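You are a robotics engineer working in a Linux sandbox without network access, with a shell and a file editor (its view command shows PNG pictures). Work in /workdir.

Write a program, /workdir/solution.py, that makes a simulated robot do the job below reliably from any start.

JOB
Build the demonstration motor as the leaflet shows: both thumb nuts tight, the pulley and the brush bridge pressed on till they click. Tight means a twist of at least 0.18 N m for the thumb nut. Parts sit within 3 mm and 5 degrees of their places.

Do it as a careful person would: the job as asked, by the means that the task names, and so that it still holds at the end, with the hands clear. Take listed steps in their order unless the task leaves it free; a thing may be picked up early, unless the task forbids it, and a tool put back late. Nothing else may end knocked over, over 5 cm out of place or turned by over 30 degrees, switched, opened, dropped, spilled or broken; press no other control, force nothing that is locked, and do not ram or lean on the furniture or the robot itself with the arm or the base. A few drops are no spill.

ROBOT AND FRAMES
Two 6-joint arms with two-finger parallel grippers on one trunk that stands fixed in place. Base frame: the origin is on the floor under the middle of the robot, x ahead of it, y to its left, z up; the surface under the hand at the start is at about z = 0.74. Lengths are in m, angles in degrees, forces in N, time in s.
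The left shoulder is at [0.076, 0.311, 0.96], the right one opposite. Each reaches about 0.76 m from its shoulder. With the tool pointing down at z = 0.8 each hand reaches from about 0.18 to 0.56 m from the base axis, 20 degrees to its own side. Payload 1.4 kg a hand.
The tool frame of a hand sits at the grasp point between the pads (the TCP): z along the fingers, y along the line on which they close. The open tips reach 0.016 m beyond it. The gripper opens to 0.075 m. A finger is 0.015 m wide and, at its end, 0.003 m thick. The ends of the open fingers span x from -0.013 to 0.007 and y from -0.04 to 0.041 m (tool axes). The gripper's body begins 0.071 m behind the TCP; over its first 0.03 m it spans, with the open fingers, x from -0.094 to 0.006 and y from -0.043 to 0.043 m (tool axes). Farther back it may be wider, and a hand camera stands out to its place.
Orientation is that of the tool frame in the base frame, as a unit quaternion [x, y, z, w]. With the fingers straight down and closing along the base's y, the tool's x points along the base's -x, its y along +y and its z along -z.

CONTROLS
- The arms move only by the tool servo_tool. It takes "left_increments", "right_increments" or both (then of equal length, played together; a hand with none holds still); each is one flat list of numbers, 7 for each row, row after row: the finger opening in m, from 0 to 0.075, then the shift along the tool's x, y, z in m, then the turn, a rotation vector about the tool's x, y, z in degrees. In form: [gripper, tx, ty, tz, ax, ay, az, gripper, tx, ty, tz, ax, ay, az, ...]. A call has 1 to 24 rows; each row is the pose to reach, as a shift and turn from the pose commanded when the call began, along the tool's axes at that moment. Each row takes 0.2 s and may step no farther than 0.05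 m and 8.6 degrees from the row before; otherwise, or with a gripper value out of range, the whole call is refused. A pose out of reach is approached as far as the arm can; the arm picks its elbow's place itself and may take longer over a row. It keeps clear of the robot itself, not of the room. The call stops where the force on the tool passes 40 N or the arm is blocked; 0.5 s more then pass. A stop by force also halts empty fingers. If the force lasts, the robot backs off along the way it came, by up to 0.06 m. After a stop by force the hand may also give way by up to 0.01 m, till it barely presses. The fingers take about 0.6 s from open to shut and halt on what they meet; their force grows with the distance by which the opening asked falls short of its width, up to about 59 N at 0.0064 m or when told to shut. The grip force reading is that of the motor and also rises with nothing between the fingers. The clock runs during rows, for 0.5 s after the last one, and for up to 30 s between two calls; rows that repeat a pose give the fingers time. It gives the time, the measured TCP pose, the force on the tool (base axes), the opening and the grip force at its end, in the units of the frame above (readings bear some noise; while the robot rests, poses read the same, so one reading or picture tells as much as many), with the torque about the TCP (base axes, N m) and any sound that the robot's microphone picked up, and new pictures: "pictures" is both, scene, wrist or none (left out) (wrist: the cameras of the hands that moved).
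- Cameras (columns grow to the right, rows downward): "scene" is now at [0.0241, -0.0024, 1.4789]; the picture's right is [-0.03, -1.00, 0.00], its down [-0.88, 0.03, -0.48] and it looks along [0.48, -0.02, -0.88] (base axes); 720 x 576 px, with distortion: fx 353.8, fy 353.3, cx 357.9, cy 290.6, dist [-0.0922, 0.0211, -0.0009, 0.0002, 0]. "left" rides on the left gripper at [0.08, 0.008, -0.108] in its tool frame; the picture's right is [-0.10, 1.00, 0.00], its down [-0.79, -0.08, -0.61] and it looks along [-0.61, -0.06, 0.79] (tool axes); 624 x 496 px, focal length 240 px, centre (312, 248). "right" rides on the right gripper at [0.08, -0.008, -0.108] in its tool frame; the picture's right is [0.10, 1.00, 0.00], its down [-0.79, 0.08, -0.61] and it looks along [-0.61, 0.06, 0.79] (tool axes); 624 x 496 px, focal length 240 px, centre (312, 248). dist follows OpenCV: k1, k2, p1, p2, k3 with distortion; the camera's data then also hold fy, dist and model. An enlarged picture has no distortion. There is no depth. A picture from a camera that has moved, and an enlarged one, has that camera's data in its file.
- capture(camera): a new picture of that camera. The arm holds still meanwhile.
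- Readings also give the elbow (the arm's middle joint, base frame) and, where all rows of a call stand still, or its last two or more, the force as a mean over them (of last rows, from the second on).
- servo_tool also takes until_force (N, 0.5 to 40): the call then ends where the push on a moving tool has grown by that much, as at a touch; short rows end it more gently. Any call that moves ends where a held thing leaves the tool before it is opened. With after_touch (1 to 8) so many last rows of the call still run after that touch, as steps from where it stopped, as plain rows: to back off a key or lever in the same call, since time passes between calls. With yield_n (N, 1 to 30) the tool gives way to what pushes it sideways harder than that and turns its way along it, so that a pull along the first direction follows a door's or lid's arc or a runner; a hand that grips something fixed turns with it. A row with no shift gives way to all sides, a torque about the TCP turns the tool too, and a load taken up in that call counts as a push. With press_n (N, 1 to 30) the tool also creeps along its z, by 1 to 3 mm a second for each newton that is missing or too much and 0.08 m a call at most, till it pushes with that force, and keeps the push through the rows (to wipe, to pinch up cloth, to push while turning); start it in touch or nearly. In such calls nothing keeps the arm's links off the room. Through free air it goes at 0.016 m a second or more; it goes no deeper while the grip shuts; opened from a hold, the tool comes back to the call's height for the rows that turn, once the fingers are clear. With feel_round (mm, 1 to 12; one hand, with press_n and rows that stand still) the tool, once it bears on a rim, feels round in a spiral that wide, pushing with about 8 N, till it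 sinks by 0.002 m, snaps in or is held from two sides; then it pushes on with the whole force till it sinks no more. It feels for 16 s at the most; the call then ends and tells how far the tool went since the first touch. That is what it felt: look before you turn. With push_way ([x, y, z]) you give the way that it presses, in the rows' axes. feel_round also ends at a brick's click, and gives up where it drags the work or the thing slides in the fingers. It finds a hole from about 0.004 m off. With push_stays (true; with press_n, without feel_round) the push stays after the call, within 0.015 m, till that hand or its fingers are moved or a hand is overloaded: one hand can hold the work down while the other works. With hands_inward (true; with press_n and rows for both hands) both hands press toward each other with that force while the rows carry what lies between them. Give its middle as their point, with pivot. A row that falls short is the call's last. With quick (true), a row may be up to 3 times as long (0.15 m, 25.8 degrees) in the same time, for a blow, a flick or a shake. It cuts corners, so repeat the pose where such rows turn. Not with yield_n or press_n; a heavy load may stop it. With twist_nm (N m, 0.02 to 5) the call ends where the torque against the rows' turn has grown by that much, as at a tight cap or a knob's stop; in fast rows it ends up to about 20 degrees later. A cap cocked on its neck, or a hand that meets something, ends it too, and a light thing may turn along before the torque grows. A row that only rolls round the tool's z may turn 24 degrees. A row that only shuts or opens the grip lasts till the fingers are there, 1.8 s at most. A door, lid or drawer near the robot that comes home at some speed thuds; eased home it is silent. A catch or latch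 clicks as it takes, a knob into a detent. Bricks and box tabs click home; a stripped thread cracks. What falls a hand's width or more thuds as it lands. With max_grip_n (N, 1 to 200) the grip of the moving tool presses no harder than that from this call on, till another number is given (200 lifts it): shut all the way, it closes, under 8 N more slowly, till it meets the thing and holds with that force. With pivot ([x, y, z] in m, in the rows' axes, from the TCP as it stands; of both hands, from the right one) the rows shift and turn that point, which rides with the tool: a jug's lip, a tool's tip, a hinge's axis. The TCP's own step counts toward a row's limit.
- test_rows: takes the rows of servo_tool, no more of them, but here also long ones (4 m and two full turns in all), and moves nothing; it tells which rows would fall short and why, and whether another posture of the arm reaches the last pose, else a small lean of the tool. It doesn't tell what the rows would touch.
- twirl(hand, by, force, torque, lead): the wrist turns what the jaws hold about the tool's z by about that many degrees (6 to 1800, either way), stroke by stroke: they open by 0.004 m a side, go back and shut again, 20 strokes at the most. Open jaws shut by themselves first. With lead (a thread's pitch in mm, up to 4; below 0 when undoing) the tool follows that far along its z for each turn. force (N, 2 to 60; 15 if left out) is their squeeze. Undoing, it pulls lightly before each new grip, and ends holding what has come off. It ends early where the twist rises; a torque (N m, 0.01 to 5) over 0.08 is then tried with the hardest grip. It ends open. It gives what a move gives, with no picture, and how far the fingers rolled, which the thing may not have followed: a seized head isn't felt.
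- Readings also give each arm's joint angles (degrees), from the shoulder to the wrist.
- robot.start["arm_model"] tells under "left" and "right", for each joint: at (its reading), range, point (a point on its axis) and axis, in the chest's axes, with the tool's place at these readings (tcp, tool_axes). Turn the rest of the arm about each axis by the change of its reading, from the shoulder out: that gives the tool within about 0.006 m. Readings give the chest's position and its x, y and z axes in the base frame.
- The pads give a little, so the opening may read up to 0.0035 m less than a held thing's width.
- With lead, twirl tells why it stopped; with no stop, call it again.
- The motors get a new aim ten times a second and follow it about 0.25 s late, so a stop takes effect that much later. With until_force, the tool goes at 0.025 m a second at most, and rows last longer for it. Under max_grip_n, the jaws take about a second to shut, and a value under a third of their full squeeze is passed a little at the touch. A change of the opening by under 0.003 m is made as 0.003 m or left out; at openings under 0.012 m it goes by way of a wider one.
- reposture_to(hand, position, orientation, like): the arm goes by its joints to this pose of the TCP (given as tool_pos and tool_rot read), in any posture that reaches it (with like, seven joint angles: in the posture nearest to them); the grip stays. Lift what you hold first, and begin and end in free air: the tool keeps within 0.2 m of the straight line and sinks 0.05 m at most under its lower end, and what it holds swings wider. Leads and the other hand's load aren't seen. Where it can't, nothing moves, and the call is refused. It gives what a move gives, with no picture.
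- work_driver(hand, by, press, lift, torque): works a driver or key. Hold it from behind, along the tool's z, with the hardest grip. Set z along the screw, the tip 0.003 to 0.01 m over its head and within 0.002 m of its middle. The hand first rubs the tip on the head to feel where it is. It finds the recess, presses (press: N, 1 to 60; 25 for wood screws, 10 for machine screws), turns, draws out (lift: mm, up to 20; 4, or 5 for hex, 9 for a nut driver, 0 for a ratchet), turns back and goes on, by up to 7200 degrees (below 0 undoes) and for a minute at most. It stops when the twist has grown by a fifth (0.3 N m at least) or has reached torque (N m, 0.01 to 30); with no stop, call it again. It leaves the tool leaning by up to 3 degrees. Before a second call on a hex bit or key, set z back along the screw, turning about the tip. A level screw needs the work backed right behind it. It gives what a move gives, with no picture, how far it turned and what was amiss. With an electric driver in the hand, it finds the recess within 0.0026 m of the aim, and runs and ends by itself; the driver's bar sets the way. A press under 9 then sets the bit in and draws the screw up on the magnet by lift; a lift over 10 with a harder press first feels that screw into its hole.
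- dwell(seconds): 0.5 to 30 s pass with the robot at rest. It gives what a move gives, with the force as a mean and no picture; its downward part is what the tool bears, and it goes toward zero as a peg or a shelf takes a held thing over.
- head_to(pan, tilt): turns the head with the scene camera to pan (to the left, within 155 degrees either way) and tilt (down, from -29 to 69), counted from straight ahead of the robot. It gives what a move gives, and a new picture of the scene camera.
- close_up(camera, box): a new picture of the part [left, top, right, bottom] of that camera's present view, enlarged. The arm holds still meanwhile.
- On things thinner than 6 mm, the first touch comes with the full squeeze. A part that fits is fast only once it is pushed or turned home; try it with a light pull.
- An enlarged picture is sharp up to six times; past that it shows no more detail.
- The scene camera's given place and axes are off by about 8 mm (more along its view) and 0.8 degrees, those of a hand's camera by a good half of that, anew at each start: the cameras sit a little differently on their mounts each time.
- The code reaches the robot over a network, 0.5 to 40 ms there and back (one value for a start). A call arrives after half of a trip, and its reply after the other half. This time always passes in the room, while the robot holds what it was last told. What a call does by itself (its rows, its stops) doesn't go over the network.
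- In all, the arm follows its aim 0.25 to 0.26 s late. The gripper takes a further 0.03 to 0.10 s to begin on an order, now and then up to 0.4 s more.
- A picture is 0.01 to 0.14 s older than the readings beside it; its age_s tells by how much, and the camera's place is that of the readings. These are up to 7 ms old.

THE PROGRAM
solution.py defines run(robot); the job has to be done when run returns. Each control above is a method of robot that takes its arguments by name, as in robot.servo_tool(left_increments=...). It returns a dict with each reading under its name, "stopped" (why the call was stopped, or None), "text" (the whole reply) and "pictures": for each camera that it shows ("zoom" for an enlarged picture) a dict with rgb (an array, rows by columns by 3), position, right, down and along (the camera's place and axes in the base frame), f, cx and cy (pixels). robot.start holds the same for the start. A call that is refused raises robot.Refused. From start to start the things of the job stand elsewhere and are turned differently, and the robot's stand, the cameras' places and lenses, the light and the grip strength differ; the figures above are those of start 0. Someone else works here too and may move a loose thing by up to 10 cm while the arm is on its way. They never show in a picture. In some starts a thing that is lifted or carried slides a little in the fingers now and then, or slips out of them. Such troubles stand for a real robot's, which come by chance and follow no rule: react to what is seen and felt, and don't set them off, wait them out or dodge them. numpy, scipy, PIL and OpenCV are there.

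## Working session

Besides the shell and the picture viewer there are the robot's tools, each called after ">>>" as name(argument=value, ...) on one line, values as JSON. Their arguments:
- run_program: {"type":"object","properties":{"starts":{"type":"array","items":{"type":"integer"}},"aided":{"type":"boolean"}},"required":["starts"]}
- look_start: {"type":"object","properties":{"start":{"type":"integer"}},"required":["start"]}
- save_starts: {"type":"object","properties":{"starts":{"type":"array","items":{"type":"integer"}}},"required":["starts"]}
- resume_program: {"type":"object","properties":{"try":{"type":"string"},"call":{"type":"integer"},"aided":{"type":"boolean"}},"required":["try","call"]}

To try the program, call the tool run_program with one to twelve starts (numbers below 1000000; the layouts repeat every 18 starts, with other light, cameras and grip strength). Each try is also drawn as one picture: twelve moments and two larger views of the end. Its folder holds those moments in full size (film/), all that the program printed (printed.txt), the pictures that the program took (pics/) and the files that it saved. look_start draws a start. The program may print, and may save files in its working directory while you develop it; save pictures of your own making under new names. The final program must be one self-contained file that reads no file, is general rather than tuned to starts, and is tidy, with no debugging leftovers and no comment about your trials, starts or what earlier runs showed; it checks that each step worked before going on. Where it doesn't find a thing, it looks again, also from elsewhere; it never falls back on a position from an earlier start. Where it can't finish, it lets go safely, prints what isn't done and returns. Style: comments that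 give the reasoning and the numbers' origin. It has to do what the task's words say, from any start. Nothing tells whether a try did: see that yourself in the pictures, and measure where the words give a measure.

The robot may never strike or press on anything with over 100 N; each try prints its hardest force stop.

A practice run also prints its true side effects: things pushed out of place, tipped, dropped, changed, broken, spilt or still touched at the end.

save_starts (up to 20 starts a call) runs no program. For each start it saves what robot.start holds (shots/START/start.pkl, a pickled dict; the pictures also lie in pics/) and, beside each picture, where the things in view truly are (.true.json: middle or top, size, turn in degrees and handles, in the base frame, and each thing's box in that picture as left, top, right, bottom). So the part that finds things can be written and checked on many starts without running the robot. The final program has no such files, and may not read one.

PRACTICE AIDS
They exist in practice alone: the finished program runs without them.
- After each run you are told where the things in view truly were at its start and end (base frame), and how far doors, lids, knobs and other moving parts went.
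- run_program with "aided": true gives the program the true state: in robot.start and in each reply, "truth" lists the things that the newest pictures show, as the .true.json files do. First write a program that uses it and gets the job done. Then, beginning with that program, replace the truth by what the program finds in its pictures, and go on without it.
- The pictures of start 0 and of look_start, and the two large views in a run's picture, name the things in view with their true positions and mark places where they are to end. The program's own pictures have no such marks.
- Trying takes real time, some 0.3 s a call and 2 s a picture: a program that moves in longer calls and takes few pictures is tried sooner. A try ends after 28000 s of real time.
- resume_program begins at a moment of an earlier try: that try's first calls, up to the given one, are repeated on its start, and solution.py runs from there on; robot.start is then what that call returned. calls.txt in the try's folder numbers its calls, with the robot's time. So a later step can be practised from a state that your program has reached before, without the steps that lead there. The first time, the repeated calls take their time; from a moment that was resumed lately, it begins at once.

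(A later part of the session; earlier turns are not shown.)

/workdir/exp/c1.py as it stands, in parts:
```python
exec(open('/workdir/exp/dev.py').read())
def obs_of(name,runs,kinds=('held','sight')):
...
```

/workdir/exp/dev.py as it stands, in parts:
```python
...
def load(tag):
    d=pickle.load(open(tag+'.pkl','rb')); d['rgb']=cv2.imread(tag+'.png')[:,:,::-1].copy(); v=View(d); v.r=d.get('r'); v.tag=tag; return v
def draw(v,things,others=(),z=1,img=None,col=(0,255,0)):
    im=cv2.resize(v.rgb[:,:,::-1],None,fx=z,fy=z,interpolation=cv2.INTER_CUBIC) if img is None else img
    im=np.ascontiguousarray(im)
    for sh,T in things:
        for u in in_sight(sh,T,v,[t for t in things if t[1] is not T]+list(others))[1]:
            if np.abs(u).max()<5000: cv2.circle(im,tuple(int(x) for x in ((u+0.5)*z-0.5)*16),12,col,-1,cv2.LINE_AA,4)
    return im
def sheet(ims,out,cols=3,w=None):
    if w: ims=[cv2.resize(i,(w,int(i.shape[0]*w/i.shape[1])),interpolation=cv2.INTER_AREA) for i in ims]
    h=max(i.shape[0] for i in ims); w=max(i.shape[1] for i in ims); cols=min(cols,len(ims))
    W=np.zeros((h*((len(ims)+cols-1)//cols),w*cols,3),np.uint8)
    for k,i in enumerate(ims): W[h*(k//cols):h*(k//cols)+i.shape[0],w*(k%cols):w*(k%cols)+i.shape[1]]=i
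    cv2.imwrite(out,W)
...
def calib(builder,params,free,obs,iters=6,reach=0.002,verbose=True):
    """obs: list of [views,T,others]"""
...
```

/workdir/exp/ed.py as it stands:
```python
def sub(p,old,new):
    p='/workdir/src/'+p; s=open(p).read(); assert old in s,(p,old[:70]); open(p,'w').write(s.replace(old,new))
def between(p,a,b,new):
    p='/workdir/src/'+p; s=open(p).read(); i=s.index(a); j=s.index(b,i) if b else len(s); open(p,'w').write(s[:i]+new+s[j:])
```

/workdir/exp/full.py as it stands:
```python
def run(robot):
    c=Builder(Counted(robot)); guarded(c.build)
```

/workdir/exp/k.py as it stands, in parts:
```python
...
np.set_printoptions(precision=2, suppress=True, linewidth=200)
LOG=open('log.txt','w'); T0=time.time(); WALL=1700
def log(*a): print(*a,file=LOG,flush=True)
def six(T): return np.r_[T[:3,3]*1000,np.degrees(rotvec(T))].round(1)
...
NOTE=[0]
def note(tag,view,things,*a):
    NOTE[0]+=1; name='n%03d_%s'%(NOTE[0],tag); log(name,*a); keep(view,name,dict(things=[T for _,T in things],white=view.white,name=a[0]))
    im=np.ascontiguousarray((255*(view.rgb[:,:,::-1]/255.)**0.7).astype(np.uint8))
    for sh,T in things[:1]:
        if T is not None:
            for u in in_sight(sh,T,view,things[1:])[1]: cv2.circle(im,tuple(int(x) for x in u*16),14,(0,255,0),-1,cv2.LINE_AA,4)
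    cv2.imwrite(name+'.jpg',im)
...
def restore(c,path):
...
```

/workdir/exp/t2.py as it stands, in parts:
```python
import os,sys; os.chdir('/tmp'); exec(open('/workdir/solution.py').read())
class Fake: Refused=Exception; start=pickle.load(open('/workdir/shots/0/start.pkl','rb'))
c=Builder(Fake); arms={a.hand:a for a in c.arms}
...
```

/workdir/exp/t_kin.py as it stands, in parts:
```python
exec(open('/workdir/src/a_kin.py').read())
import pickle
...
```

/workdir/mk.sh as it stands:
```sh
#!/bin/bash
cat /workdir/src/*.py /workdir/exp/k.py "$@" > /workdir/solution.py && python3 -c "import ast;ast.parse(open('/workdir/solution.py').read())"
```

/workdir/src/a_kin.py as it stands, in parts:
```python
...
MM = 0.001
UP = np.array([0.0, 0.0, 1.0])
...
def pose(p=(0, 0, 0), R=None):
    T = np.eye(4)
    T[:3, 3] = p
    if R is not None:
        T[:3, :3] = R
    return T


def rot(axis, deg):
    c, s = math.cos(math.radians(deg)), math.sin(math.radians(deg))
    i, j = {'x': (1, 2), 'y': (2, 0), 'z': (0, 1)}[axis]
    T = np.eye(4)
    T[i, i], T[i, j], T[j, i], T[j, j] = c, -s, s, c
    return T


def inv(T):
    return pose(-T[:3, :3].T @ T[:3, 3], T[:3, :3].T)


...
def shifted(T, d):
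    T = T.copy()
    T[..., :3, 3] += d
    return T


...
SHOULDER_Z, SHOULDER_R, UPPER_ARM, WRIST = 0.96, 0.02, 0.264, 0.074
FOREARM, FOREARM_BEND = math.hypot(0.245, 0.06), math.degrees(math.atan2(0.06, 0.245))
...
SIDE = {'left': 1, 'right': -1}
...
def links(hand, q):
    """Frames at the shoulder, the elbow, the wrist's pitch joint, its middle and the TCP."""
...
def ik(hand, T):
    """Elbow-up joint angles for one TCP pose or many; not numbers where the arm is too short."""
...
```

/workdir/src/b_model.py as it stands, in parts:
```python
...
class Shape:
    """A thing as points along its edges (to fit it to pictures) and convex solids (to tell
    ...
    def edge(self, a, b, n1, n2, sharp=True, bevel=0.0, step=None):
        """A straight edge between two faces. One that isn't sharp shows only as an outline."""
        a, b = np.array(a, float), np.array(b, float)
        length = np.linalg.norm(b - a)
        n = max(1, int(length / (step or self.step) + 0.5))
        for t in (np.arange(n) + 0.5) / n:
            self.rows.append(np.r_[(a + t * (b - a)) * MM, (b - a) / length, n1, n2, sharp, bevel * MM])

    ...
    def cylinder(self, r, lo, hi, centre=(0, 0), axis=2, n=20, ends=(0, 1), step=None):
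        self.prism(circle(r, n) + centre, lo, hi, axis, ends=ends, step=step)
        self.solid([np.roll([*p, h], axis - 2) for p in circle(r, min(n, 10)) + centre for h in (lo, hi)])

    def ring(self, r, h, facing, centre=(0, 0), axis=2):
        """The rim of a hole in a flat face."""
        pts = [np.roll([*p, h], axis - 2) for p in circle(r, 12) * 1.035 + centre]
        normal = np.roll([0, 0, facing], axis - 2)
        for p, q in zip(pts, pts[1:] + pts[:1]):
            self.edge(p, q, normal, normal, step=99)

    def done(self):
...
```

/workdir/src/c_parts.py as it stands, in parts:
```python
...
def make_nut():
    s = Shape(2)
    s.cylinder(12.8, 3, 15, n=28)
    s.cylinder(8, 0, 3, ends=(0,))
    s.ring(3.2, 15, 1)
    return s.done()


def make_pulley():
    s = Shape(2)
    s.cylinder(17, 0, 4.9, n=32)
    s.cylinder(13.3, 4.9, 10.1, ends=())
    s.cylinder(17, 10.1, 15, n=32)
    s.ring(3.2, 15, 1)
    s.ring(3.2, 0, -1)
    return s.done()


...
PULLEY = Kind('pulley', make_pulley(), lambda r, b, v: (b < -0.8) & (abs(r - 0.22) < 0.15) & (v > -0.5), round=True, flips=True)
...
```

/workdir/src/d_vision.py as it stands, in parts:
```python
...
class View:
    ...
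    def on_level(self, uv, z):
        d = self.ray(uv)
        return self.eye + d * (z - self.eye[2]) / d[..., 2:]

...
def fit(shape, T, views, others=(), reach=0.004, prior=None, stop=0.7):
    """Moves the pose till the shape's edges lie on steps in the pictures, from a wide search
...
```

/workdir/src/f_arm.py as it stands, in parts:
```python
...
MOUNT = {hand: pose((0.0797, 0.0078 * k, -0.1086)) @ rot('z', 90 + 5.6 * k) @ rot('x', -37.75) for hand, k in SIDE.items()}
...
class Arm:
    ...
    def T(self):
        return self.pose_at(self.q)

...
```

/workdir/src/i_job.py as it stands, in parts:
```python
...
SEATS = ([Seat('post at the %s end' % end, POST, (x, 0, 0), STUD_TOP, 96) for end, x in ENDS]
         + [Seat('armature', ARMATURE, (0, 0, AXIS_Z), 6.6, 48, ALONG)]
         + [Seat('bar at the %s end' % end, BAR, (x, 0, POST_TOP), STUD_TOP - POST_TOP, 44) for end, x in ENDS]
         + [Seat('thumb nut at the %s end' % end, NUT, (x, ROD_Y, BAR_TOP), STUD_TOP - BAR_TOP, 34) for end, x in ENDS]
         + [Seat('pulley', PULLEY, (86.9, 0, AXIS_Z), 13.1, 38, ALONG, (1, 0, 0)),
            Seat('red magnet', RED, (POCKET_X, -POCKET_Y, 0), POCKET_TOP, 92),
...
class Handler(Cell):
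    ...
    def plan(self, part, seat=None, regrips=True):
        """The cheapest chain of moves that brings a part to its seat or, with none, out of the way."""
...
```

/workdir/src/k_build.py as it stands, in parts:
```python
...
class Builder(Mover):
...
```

View /tmp/m.png

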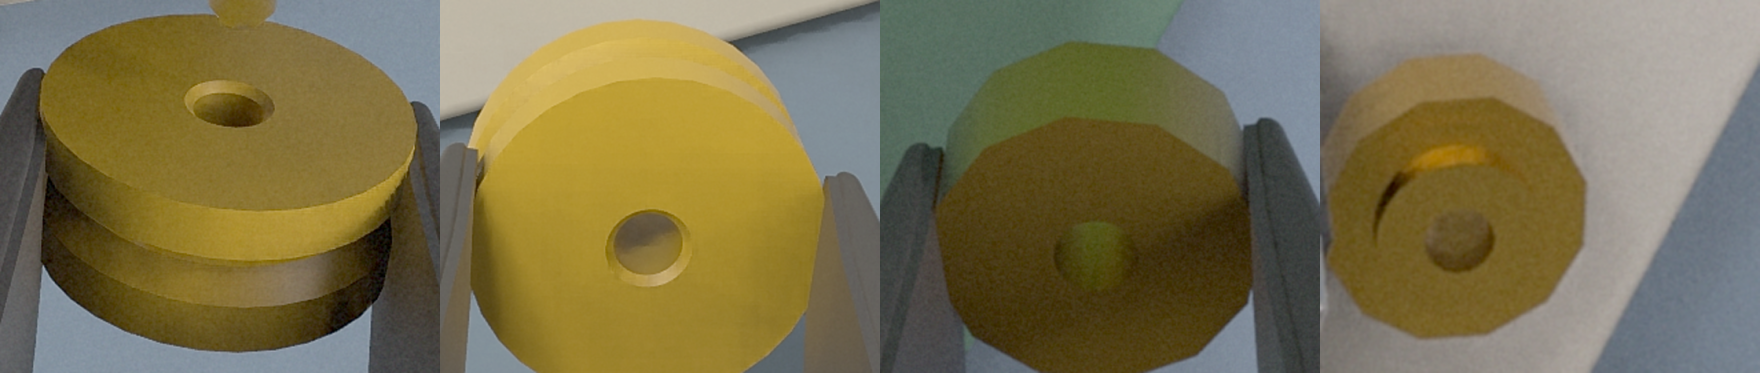

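```bash
cd /workdir; cat > exp/c3.py <<'E'
exec(open('/workdir/exp/c1.py').read().split('def post')[0])
def nut(R=13,b=7.5,z=3,h=15,r=3.2):
    s = Shape(2); s.cylinder(R, z, h, n=12); s.cylinder(b, 0, z, ends=(0,)); s.ring(r, h, 1); s.ring(r, 0, -1); return s.done()
def pulley(R=17,g=13.3,a=4.9,h=15,r=4.0,ri=3.1,d=0.9):
    s = Shape(2); s.cylinder(R, 0, a, n=32); s.cylinder(g, a, h-a, ends=()); s.cylinder(R, h-a, h, n=32)
    s.ring(r, h, 1); s.ring(r, 0, -1); return s.done()
runs=['015_start%d'%k for k in (0,4,5,9,13)]
obs=obs_of('nut',runs,('held','sight'))
good=[]
for o in obs:
    f=max((fit(nut(),o[1]@rot('z',a),o[0],o[2],0.002,(o[1]@rot('z',a),(.003,.003,.003,6,6,10))) for a in (0,10,20)),key=lambda f:f.support); o[1]=f.T; print('%.2f'%f.support,end=' ')
    if f.support>0.7: good.append(o)
v=load('runs/015_start0/twirl6_0'); T=pose(v.on_level((490,160),0.758+0.015))@rot('x',180)@pose((0,0,0)); 
f=max((fit(nut(),shifted(T,(0,0,dz))@rot('z',a),[v],[],0.004) for a in (0,10,20) for dz in (-.004,0,.004)),key=lambda f:f.support); print('\nflipped',f.support); good+=[[[v],f.T,[]] for _ in range(5)]
print(calib(nut,dict(R=13,b=7.5,z=3,h=15,r=3.2),['b','z','h','r'],good,iters=5))
ims=[draw(o[0][0],[(nut(),o[1])]) for o in good[::7][:3]+good[-1:]]
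obs=obs_of('pulley',runs,('held','sight')); good=[]
for o in obs:
    f=max((fit(pulley(),o[1]@pose(PULLEY.middle)@rot(ax,a)@pose(-PULLEY.middle),o[0],o[2],0.003) for ax in 'xy' for a in (0,-15,15)),key=lambda f:f.support); o[1]=f.T; print('%.2f'%f.support,end=' ')
    if f.support>0.7: good.append(o)
print(calib(pulley,dict(R=17,g=13.3,a=4.9,h=15,r=4.0),['g','a','h','r'],good,iters=5))
ims+=[draw(o[0][0],[(pulley(),o[1])]) for o in good[-4:]]
sheet(ims,'/tmp/m.png',4,420)
E
python3 exp/c3.py 2>&1 | cut -c1-400
```

```text
0.89 0.69 0.70 0.69 0.71 0.94 0.70 0.70 0.67 0.65 0.88 0.71 0.70 0.69 0.71 0.36 0.92 0.70 0.71 0.71 0.73 0.95 0.92 0.65 0.65 0.59 0.56 0.62 0.84 0.79 0.79 0.79 0.80 0.91 0.78 0.77 0.78 0.78 0.92 0.68 0.67 0.68 0.71 0.96 0.71 0.71 0.70 0.69 
flipped 0.2129250178336875
4 sup 0.77 b=7.63 z=2.38 h=13.66 r=3.30
{'R': 13, 'b': 7.628735909773315, 'z': 2.3756688962095556, 'h': 13.661499273286367, 'r': 3.300153457021823}
0.92 0.81 0.77 0.92 0.85 0.84 0.83 0.82 0.60 0.61 0.59 0.41 0.54 4 sup 0.88 g=13.31 a=5.04 h=15.01 r=4.00
{'R': 17, 'g': 13.313944892108246, 'a': 5.03692041551262, 'h': 15.01473498131762, 'r': 3.999257193682841}
```

View /tmp/m.png

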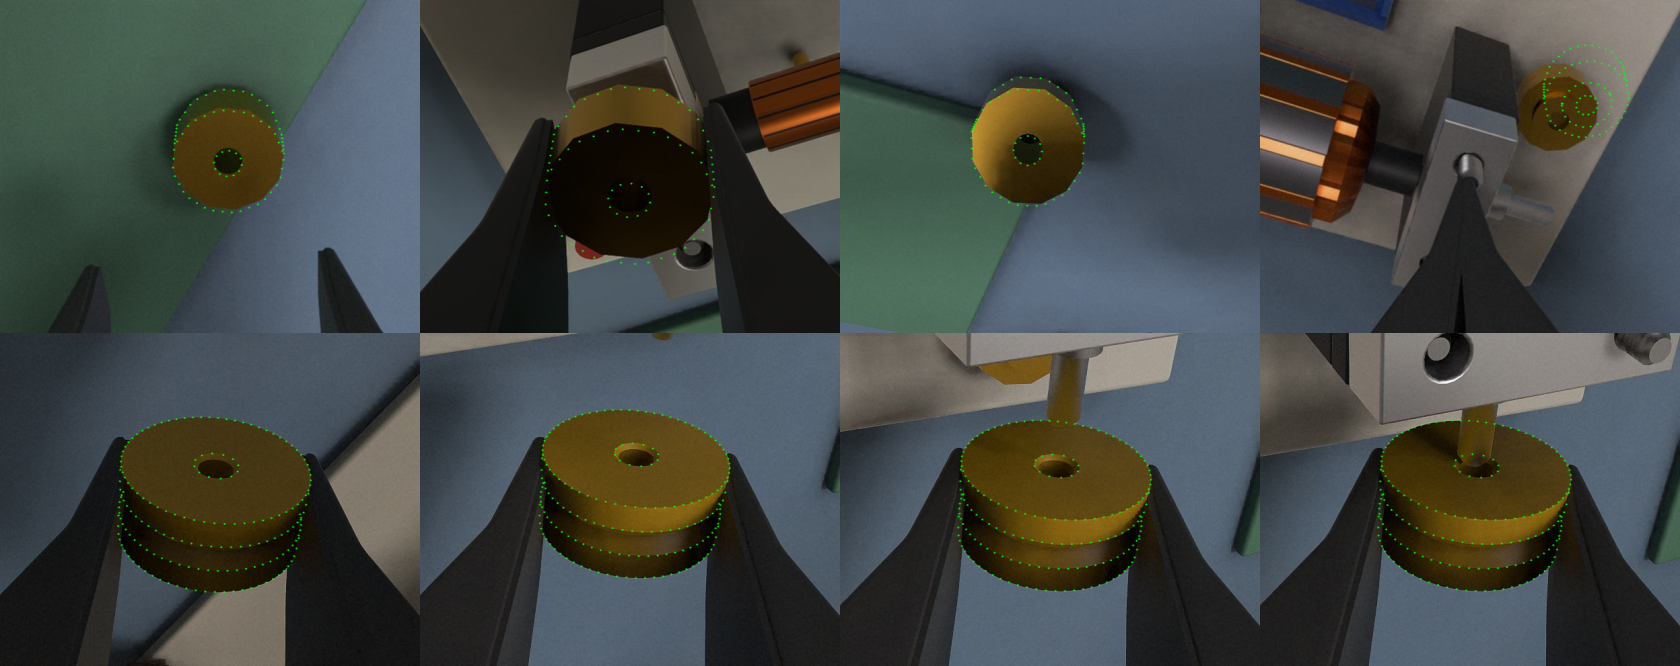

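```bash
cd /workdir; python3 - <<'E'
import json
for t in json.load(open('shots/0/pics/000_scene.true.json')):
    if 'nut' in str(t) or 'pulley' in str(t): print(str(t)[:200])
E
sed -i 's/(490,160)/(444,172)/; s/def nut(R=13,b=7.5,z=3,h=15/def nut(R=13,b=7.5,z=4,h=15/; s/dict(R=13,b=7.5,z=3,h=15/dict(R=13,b=7.5,z=4,h=15/; /^obs=obs_of(.pulley/,/^ims+=/d' exp/c3.py; python3 exp/c3.py 2>&1 | cut -c1-400
```

```text
0.91 0.81 0.83 0.84 0.80 0.95 0.85 0.82 0.80 0.78 0.90 0.77 0.76 0.79 0.81 0.39 0.92 0.82 0.83 0.83 0.81 0.93 0.92 0.65 0.56 0.59 0.57 0.61 0.87 0.83 0.85 0.85 0.88 0.94 0.80 0.79 0.79 0.77 0.92 0.73 0.67 0.71 0.72 0.95 0.78 0.73 0.73 0.72 
flipped 0.6723274381694784
4 sup 0.83 b=8.11 z=4.16 h=15.41 r=3.31
{'R': 13, 'b': 8.114330022882388, 'z': 4.16430632436892, 'h': 15.411053477498994, 'r': 3.3067041088460436}
```

View /tmp/m.png

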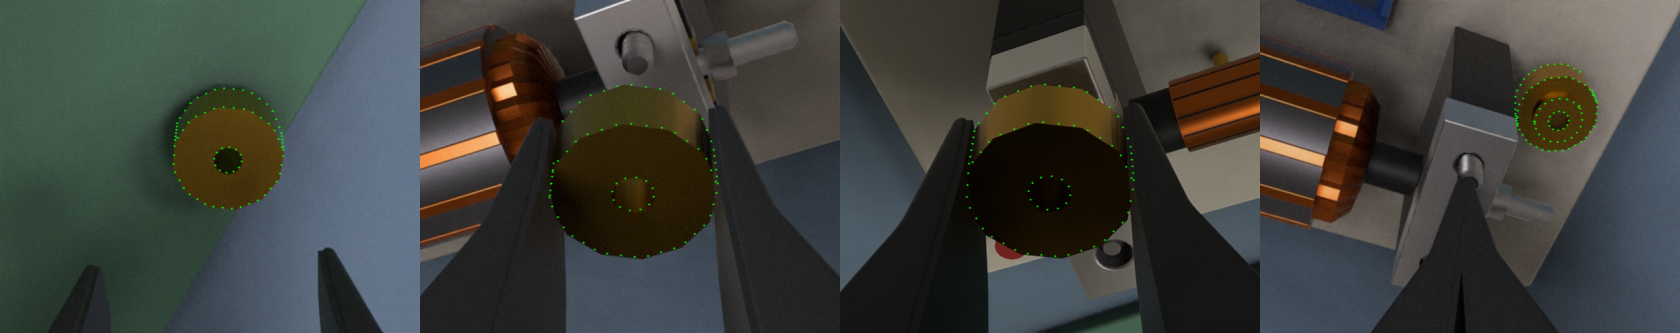

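```bash
cd /workdir; cp -r src /tmp/src_015; cat > /tmp/e.py <<'E'
exec(open('/workdir/exp/ed.py').read())
between('c_parts.py','    s.cylinder(12.8, 3, 15, n=28)','    return s.done()','''    s.cylinder(13, 3.8, 15, n=12)
    s.cylinder(8, 0, 3.8, ends=(0,))
    s.ring(3.25, 15, 1)
    s.ring(3.25, 0, -1)
''')
between('c_parts.py','    s.cylinder(17, 0, 4.9, n=32)','    return s.done()','''    s.cylinder(17, 0, 5, n=32)
    s.cylinder(13.3, 5, 10, ends=())
    s.cylinder(17, 10, 15, n=32)
    s.ring(4, 15, 1, step=1)
    s.ring(4, 0, -1, step=1)
''')
sub('b_model.py','def ring(self, r, h, facing, centre=(0, 0), axis=2):','def ring(self, r, h, facing, centre=(0, 0), axis=2, step=99):')
sub('b_model.py','self.edge(p, q, normal, normal, step=99)','self.edge(p, q, normal, normal, step=step)')
open('/workdir/src/a_kin.py','a').write('''

# The hand's corners (camera, body, fingertips) and the wrist, in the tool's frame, and the radius
# that each stands for; the last radius is that of the forearm's end.
CORNERS = np.array([(x, k * y, z) for k in (-1, 1) for x, y, z in ((114, 30, -112), (98, 30, -91), (80, 30, -145), (-94, 60, -60),
                                                                  (-40, 60, -60), (9, 60, -60), (0, 35, 16))] + [(-44, 0, -166)]) * MM
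RADII = np.r_[np.zeros(14), 0.06, 0.06]
STAND = np.array([0.155, 0.435, 0.855])     # the front corner of the robot's platform, as its cameras see it


def berth(hand, T, q, walls):
    """How far (m) the hand and the forearm stay from the platform, the arms' feet and the walls."""
    q1, upper, fore = np.radians([q[..., 0], q[..., 1], q[..., 1] + q[..., 2] - FOREARM_BEND])
    r = SHOULDER_R + UPPER_ARM * np.sin(upper) + FOREARM * np.sin(fore)
    end = np.stack([0.06 + r * np.cos(q1), 0.3 * SIDE[hand] + r * np.sin(q1), SHOULDER_Z + UPPER_ARM * np.cos(upper) + FOREARM * np.cos(fore)], -1)
    P = np.concatenate([CORNERS @ np.swapaxes(T[..., :3, :3], -1, -2) + T[..., None, :3, 3], end[..., None, :]], -2)
    x, y, z = P[..., 0], np.abs(P[..., 1]), P[..., 2]
    gaps = [np.max([x - STAND[0], y - STAND[1], z - STAND[2]], 0), np.maximum(np.hypot(x - 0.06, y - 0.3) - 0.06, z - 1.02)]
    gaps += [-(P[..., :2] @ wall[:2] + wall[2]) for wall in walls]
    return np.nan_to_num((np.min(gaps, 0) - RADII).min(-1))
''')
E
python3 /tmp/e.py; cat > /tmp/a.py <<'E'
exec(open('/workdir/exp/dev.py').read())
np.set_printoptions(precision=1)
for n,hand in (('5/n060','left'),('5/n061','left'),('5/n062','left'),('5/n076','left'),('13/n049','left'),('13/n050','left'),('4/n060','left'),('0/n020','right'),('13/n086','right')):
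    v=load('/workdir/runs/015_start'+n+'_sight'); T=v.T@inv(MOUNT[hand]); S=pickle.load(open('/workdir/runs/015_start'+n.split('/')[0]+'/cp_cal.pkl','rb')); W=S['table'][S['table'][:,0]>-.5]
    print(n,[round(berth(hand,G,ik(hand,G),W)/MM) for G in (T,shifted(T,-0.05*UP))])
class Fake: Refused=Exception; start=pickle.load(open('/workdir/shots/0/start.pkl','rb'))
exec(open('/workdir/exp/k.py').read().replace("open('log.txt','w')","None").replace('def log(*a)','def log0(*a)').replace('def note(','def note0('))
c=Builder(Fake); restore(c,'/workdir/runs/015_start13/cp_6.pkl'); W=c.world.table[c.world.table[:,0]>-.5]
p=[p for p in c.world.parts if p.kind is PULLEY][0]; p.T=pose((0.368,-0.461,0.74))
cost,moves=c.plan(p,SEATS[7]); a,g,b,h=moves[0]; print(cost,g.hold.lean)
for G in (shifted(g.T,0.05*UP),h.T): q=ik('right',G); print(q,berth('right',G,q,W),berth('right',G,q,[]),[F[:3,3]*1000 for F in links('right',q)])
E
python3 /tmp/a.py; ./lg 015_start13 n049_sight 5
```

```text
5/n060 [17, 9]
5/n061 [11, 11]
5/n062 [15, 11]
5/n076 [48, 18]
13/n049 [-7, -7]
13/n050 [51, 51]
4/n060 [14, 14]
0/n020 [62, 46]
13/n086 [90, 90]
2.2709617614746094 -150
[-45.91  45.7   92.75  58.07  64.6   55.34] -0.01249320612477528 0.12010277479202716 [array([  73.92, -314.36,  960.  ]), array([ 205.38, -450.06, 1144.39]), array([ 349.7 , -599.03, 1000.86]), array([ 335.06, -583.92,  929.91]), array([ 366.45, -466.8 ,  807.89])]
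[ 80.54  23.15 132.38   4.01 147.75  66.2 ] -0.07825667338032094 -0.07825667338032094 [array([  63.29, -280.27,  960.  ]), array([  80.34, -177.89, 1202.74]), array([ 105.99,  -23.93, 1004.59]), array([110.24,   1.58, 935.26]), array([232.09,   7.93, 814.  ])]
n049_sight bar 0.83 [71.7 -7.6 10. ] [-0.8 2.8 -5.2]
REPLAN bar 18.9 72.8 False
PLAN bar at the pulley end 1.4 [('l', 0, 52, (0.2), (0.0))] cpu 0.0
n050_sight bar 0.66 [ 1.2 -0.4 0. ] [-1.9 1.6 0.2]
pick left bar lean 0 w 51.2/52.0 [-0.6 -0.1 -0.2 -0.1 0. -0.2]
```

```bash
cd /workdir; ls; wc -l src/* exp/k.py exp/full.py; cat mk.sh; cat lg; cat exp/ed.py
```

```text
exp
lg
mk.sh
pics
runs
shots
solution.py
src
start0
   161 src/a_kin.py
   112 src/b_model.py
   186 src/c_parts.py
   243 src/d_vision.py
   273 src/e_world.py
   244 src/f_arm.py
   208 src/g_cell.py
   141 src/h_grasp.py
   229 src/i_job.py
   139 src/j_base.py
   241 src/k_build.py
    47 exp/k.py
     2 exp/full.py
  2226 total
#!/bin/bash
cat /workdir/src/*.py /workdir/exp/k.py "$@" > /workdir/solution.py && python3 -c "import ast;ast.parse(open('/workdir/solution.py').read())"
#!/bin/bash
# lg RUN [from-regex] [n]
sed 's/  */ /g; s/np.float64//g' runs/$1/log.txt | grep -v 'joints allow a turn about the tool.s z of: [^,]*, [^,]*$' | grep -v "'stops so far: [0-9]*'\]$" | sed 's/"[a-z]* joints allow[^"]*",* *//' | grep -v '^cal\|^drag' | cut -c1-200 | awk -v p="${2:-.}" '$0~p{f=1} f' | head -${3:-100}
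def sub(p,old,new):
    p='/workdir/src/'+p; s=open(p).read(); assert old in s,(p,old[:70]); open(p,'w').write(s.replace(old,new))
def between(p,a,b,new):
    p='/workdir/src/'+p; s=open(p).read(); i=s.index(a); j=s.index(b,i) if b else len(s); open(p,'w').write(s[:i]+new+s[j:])
```

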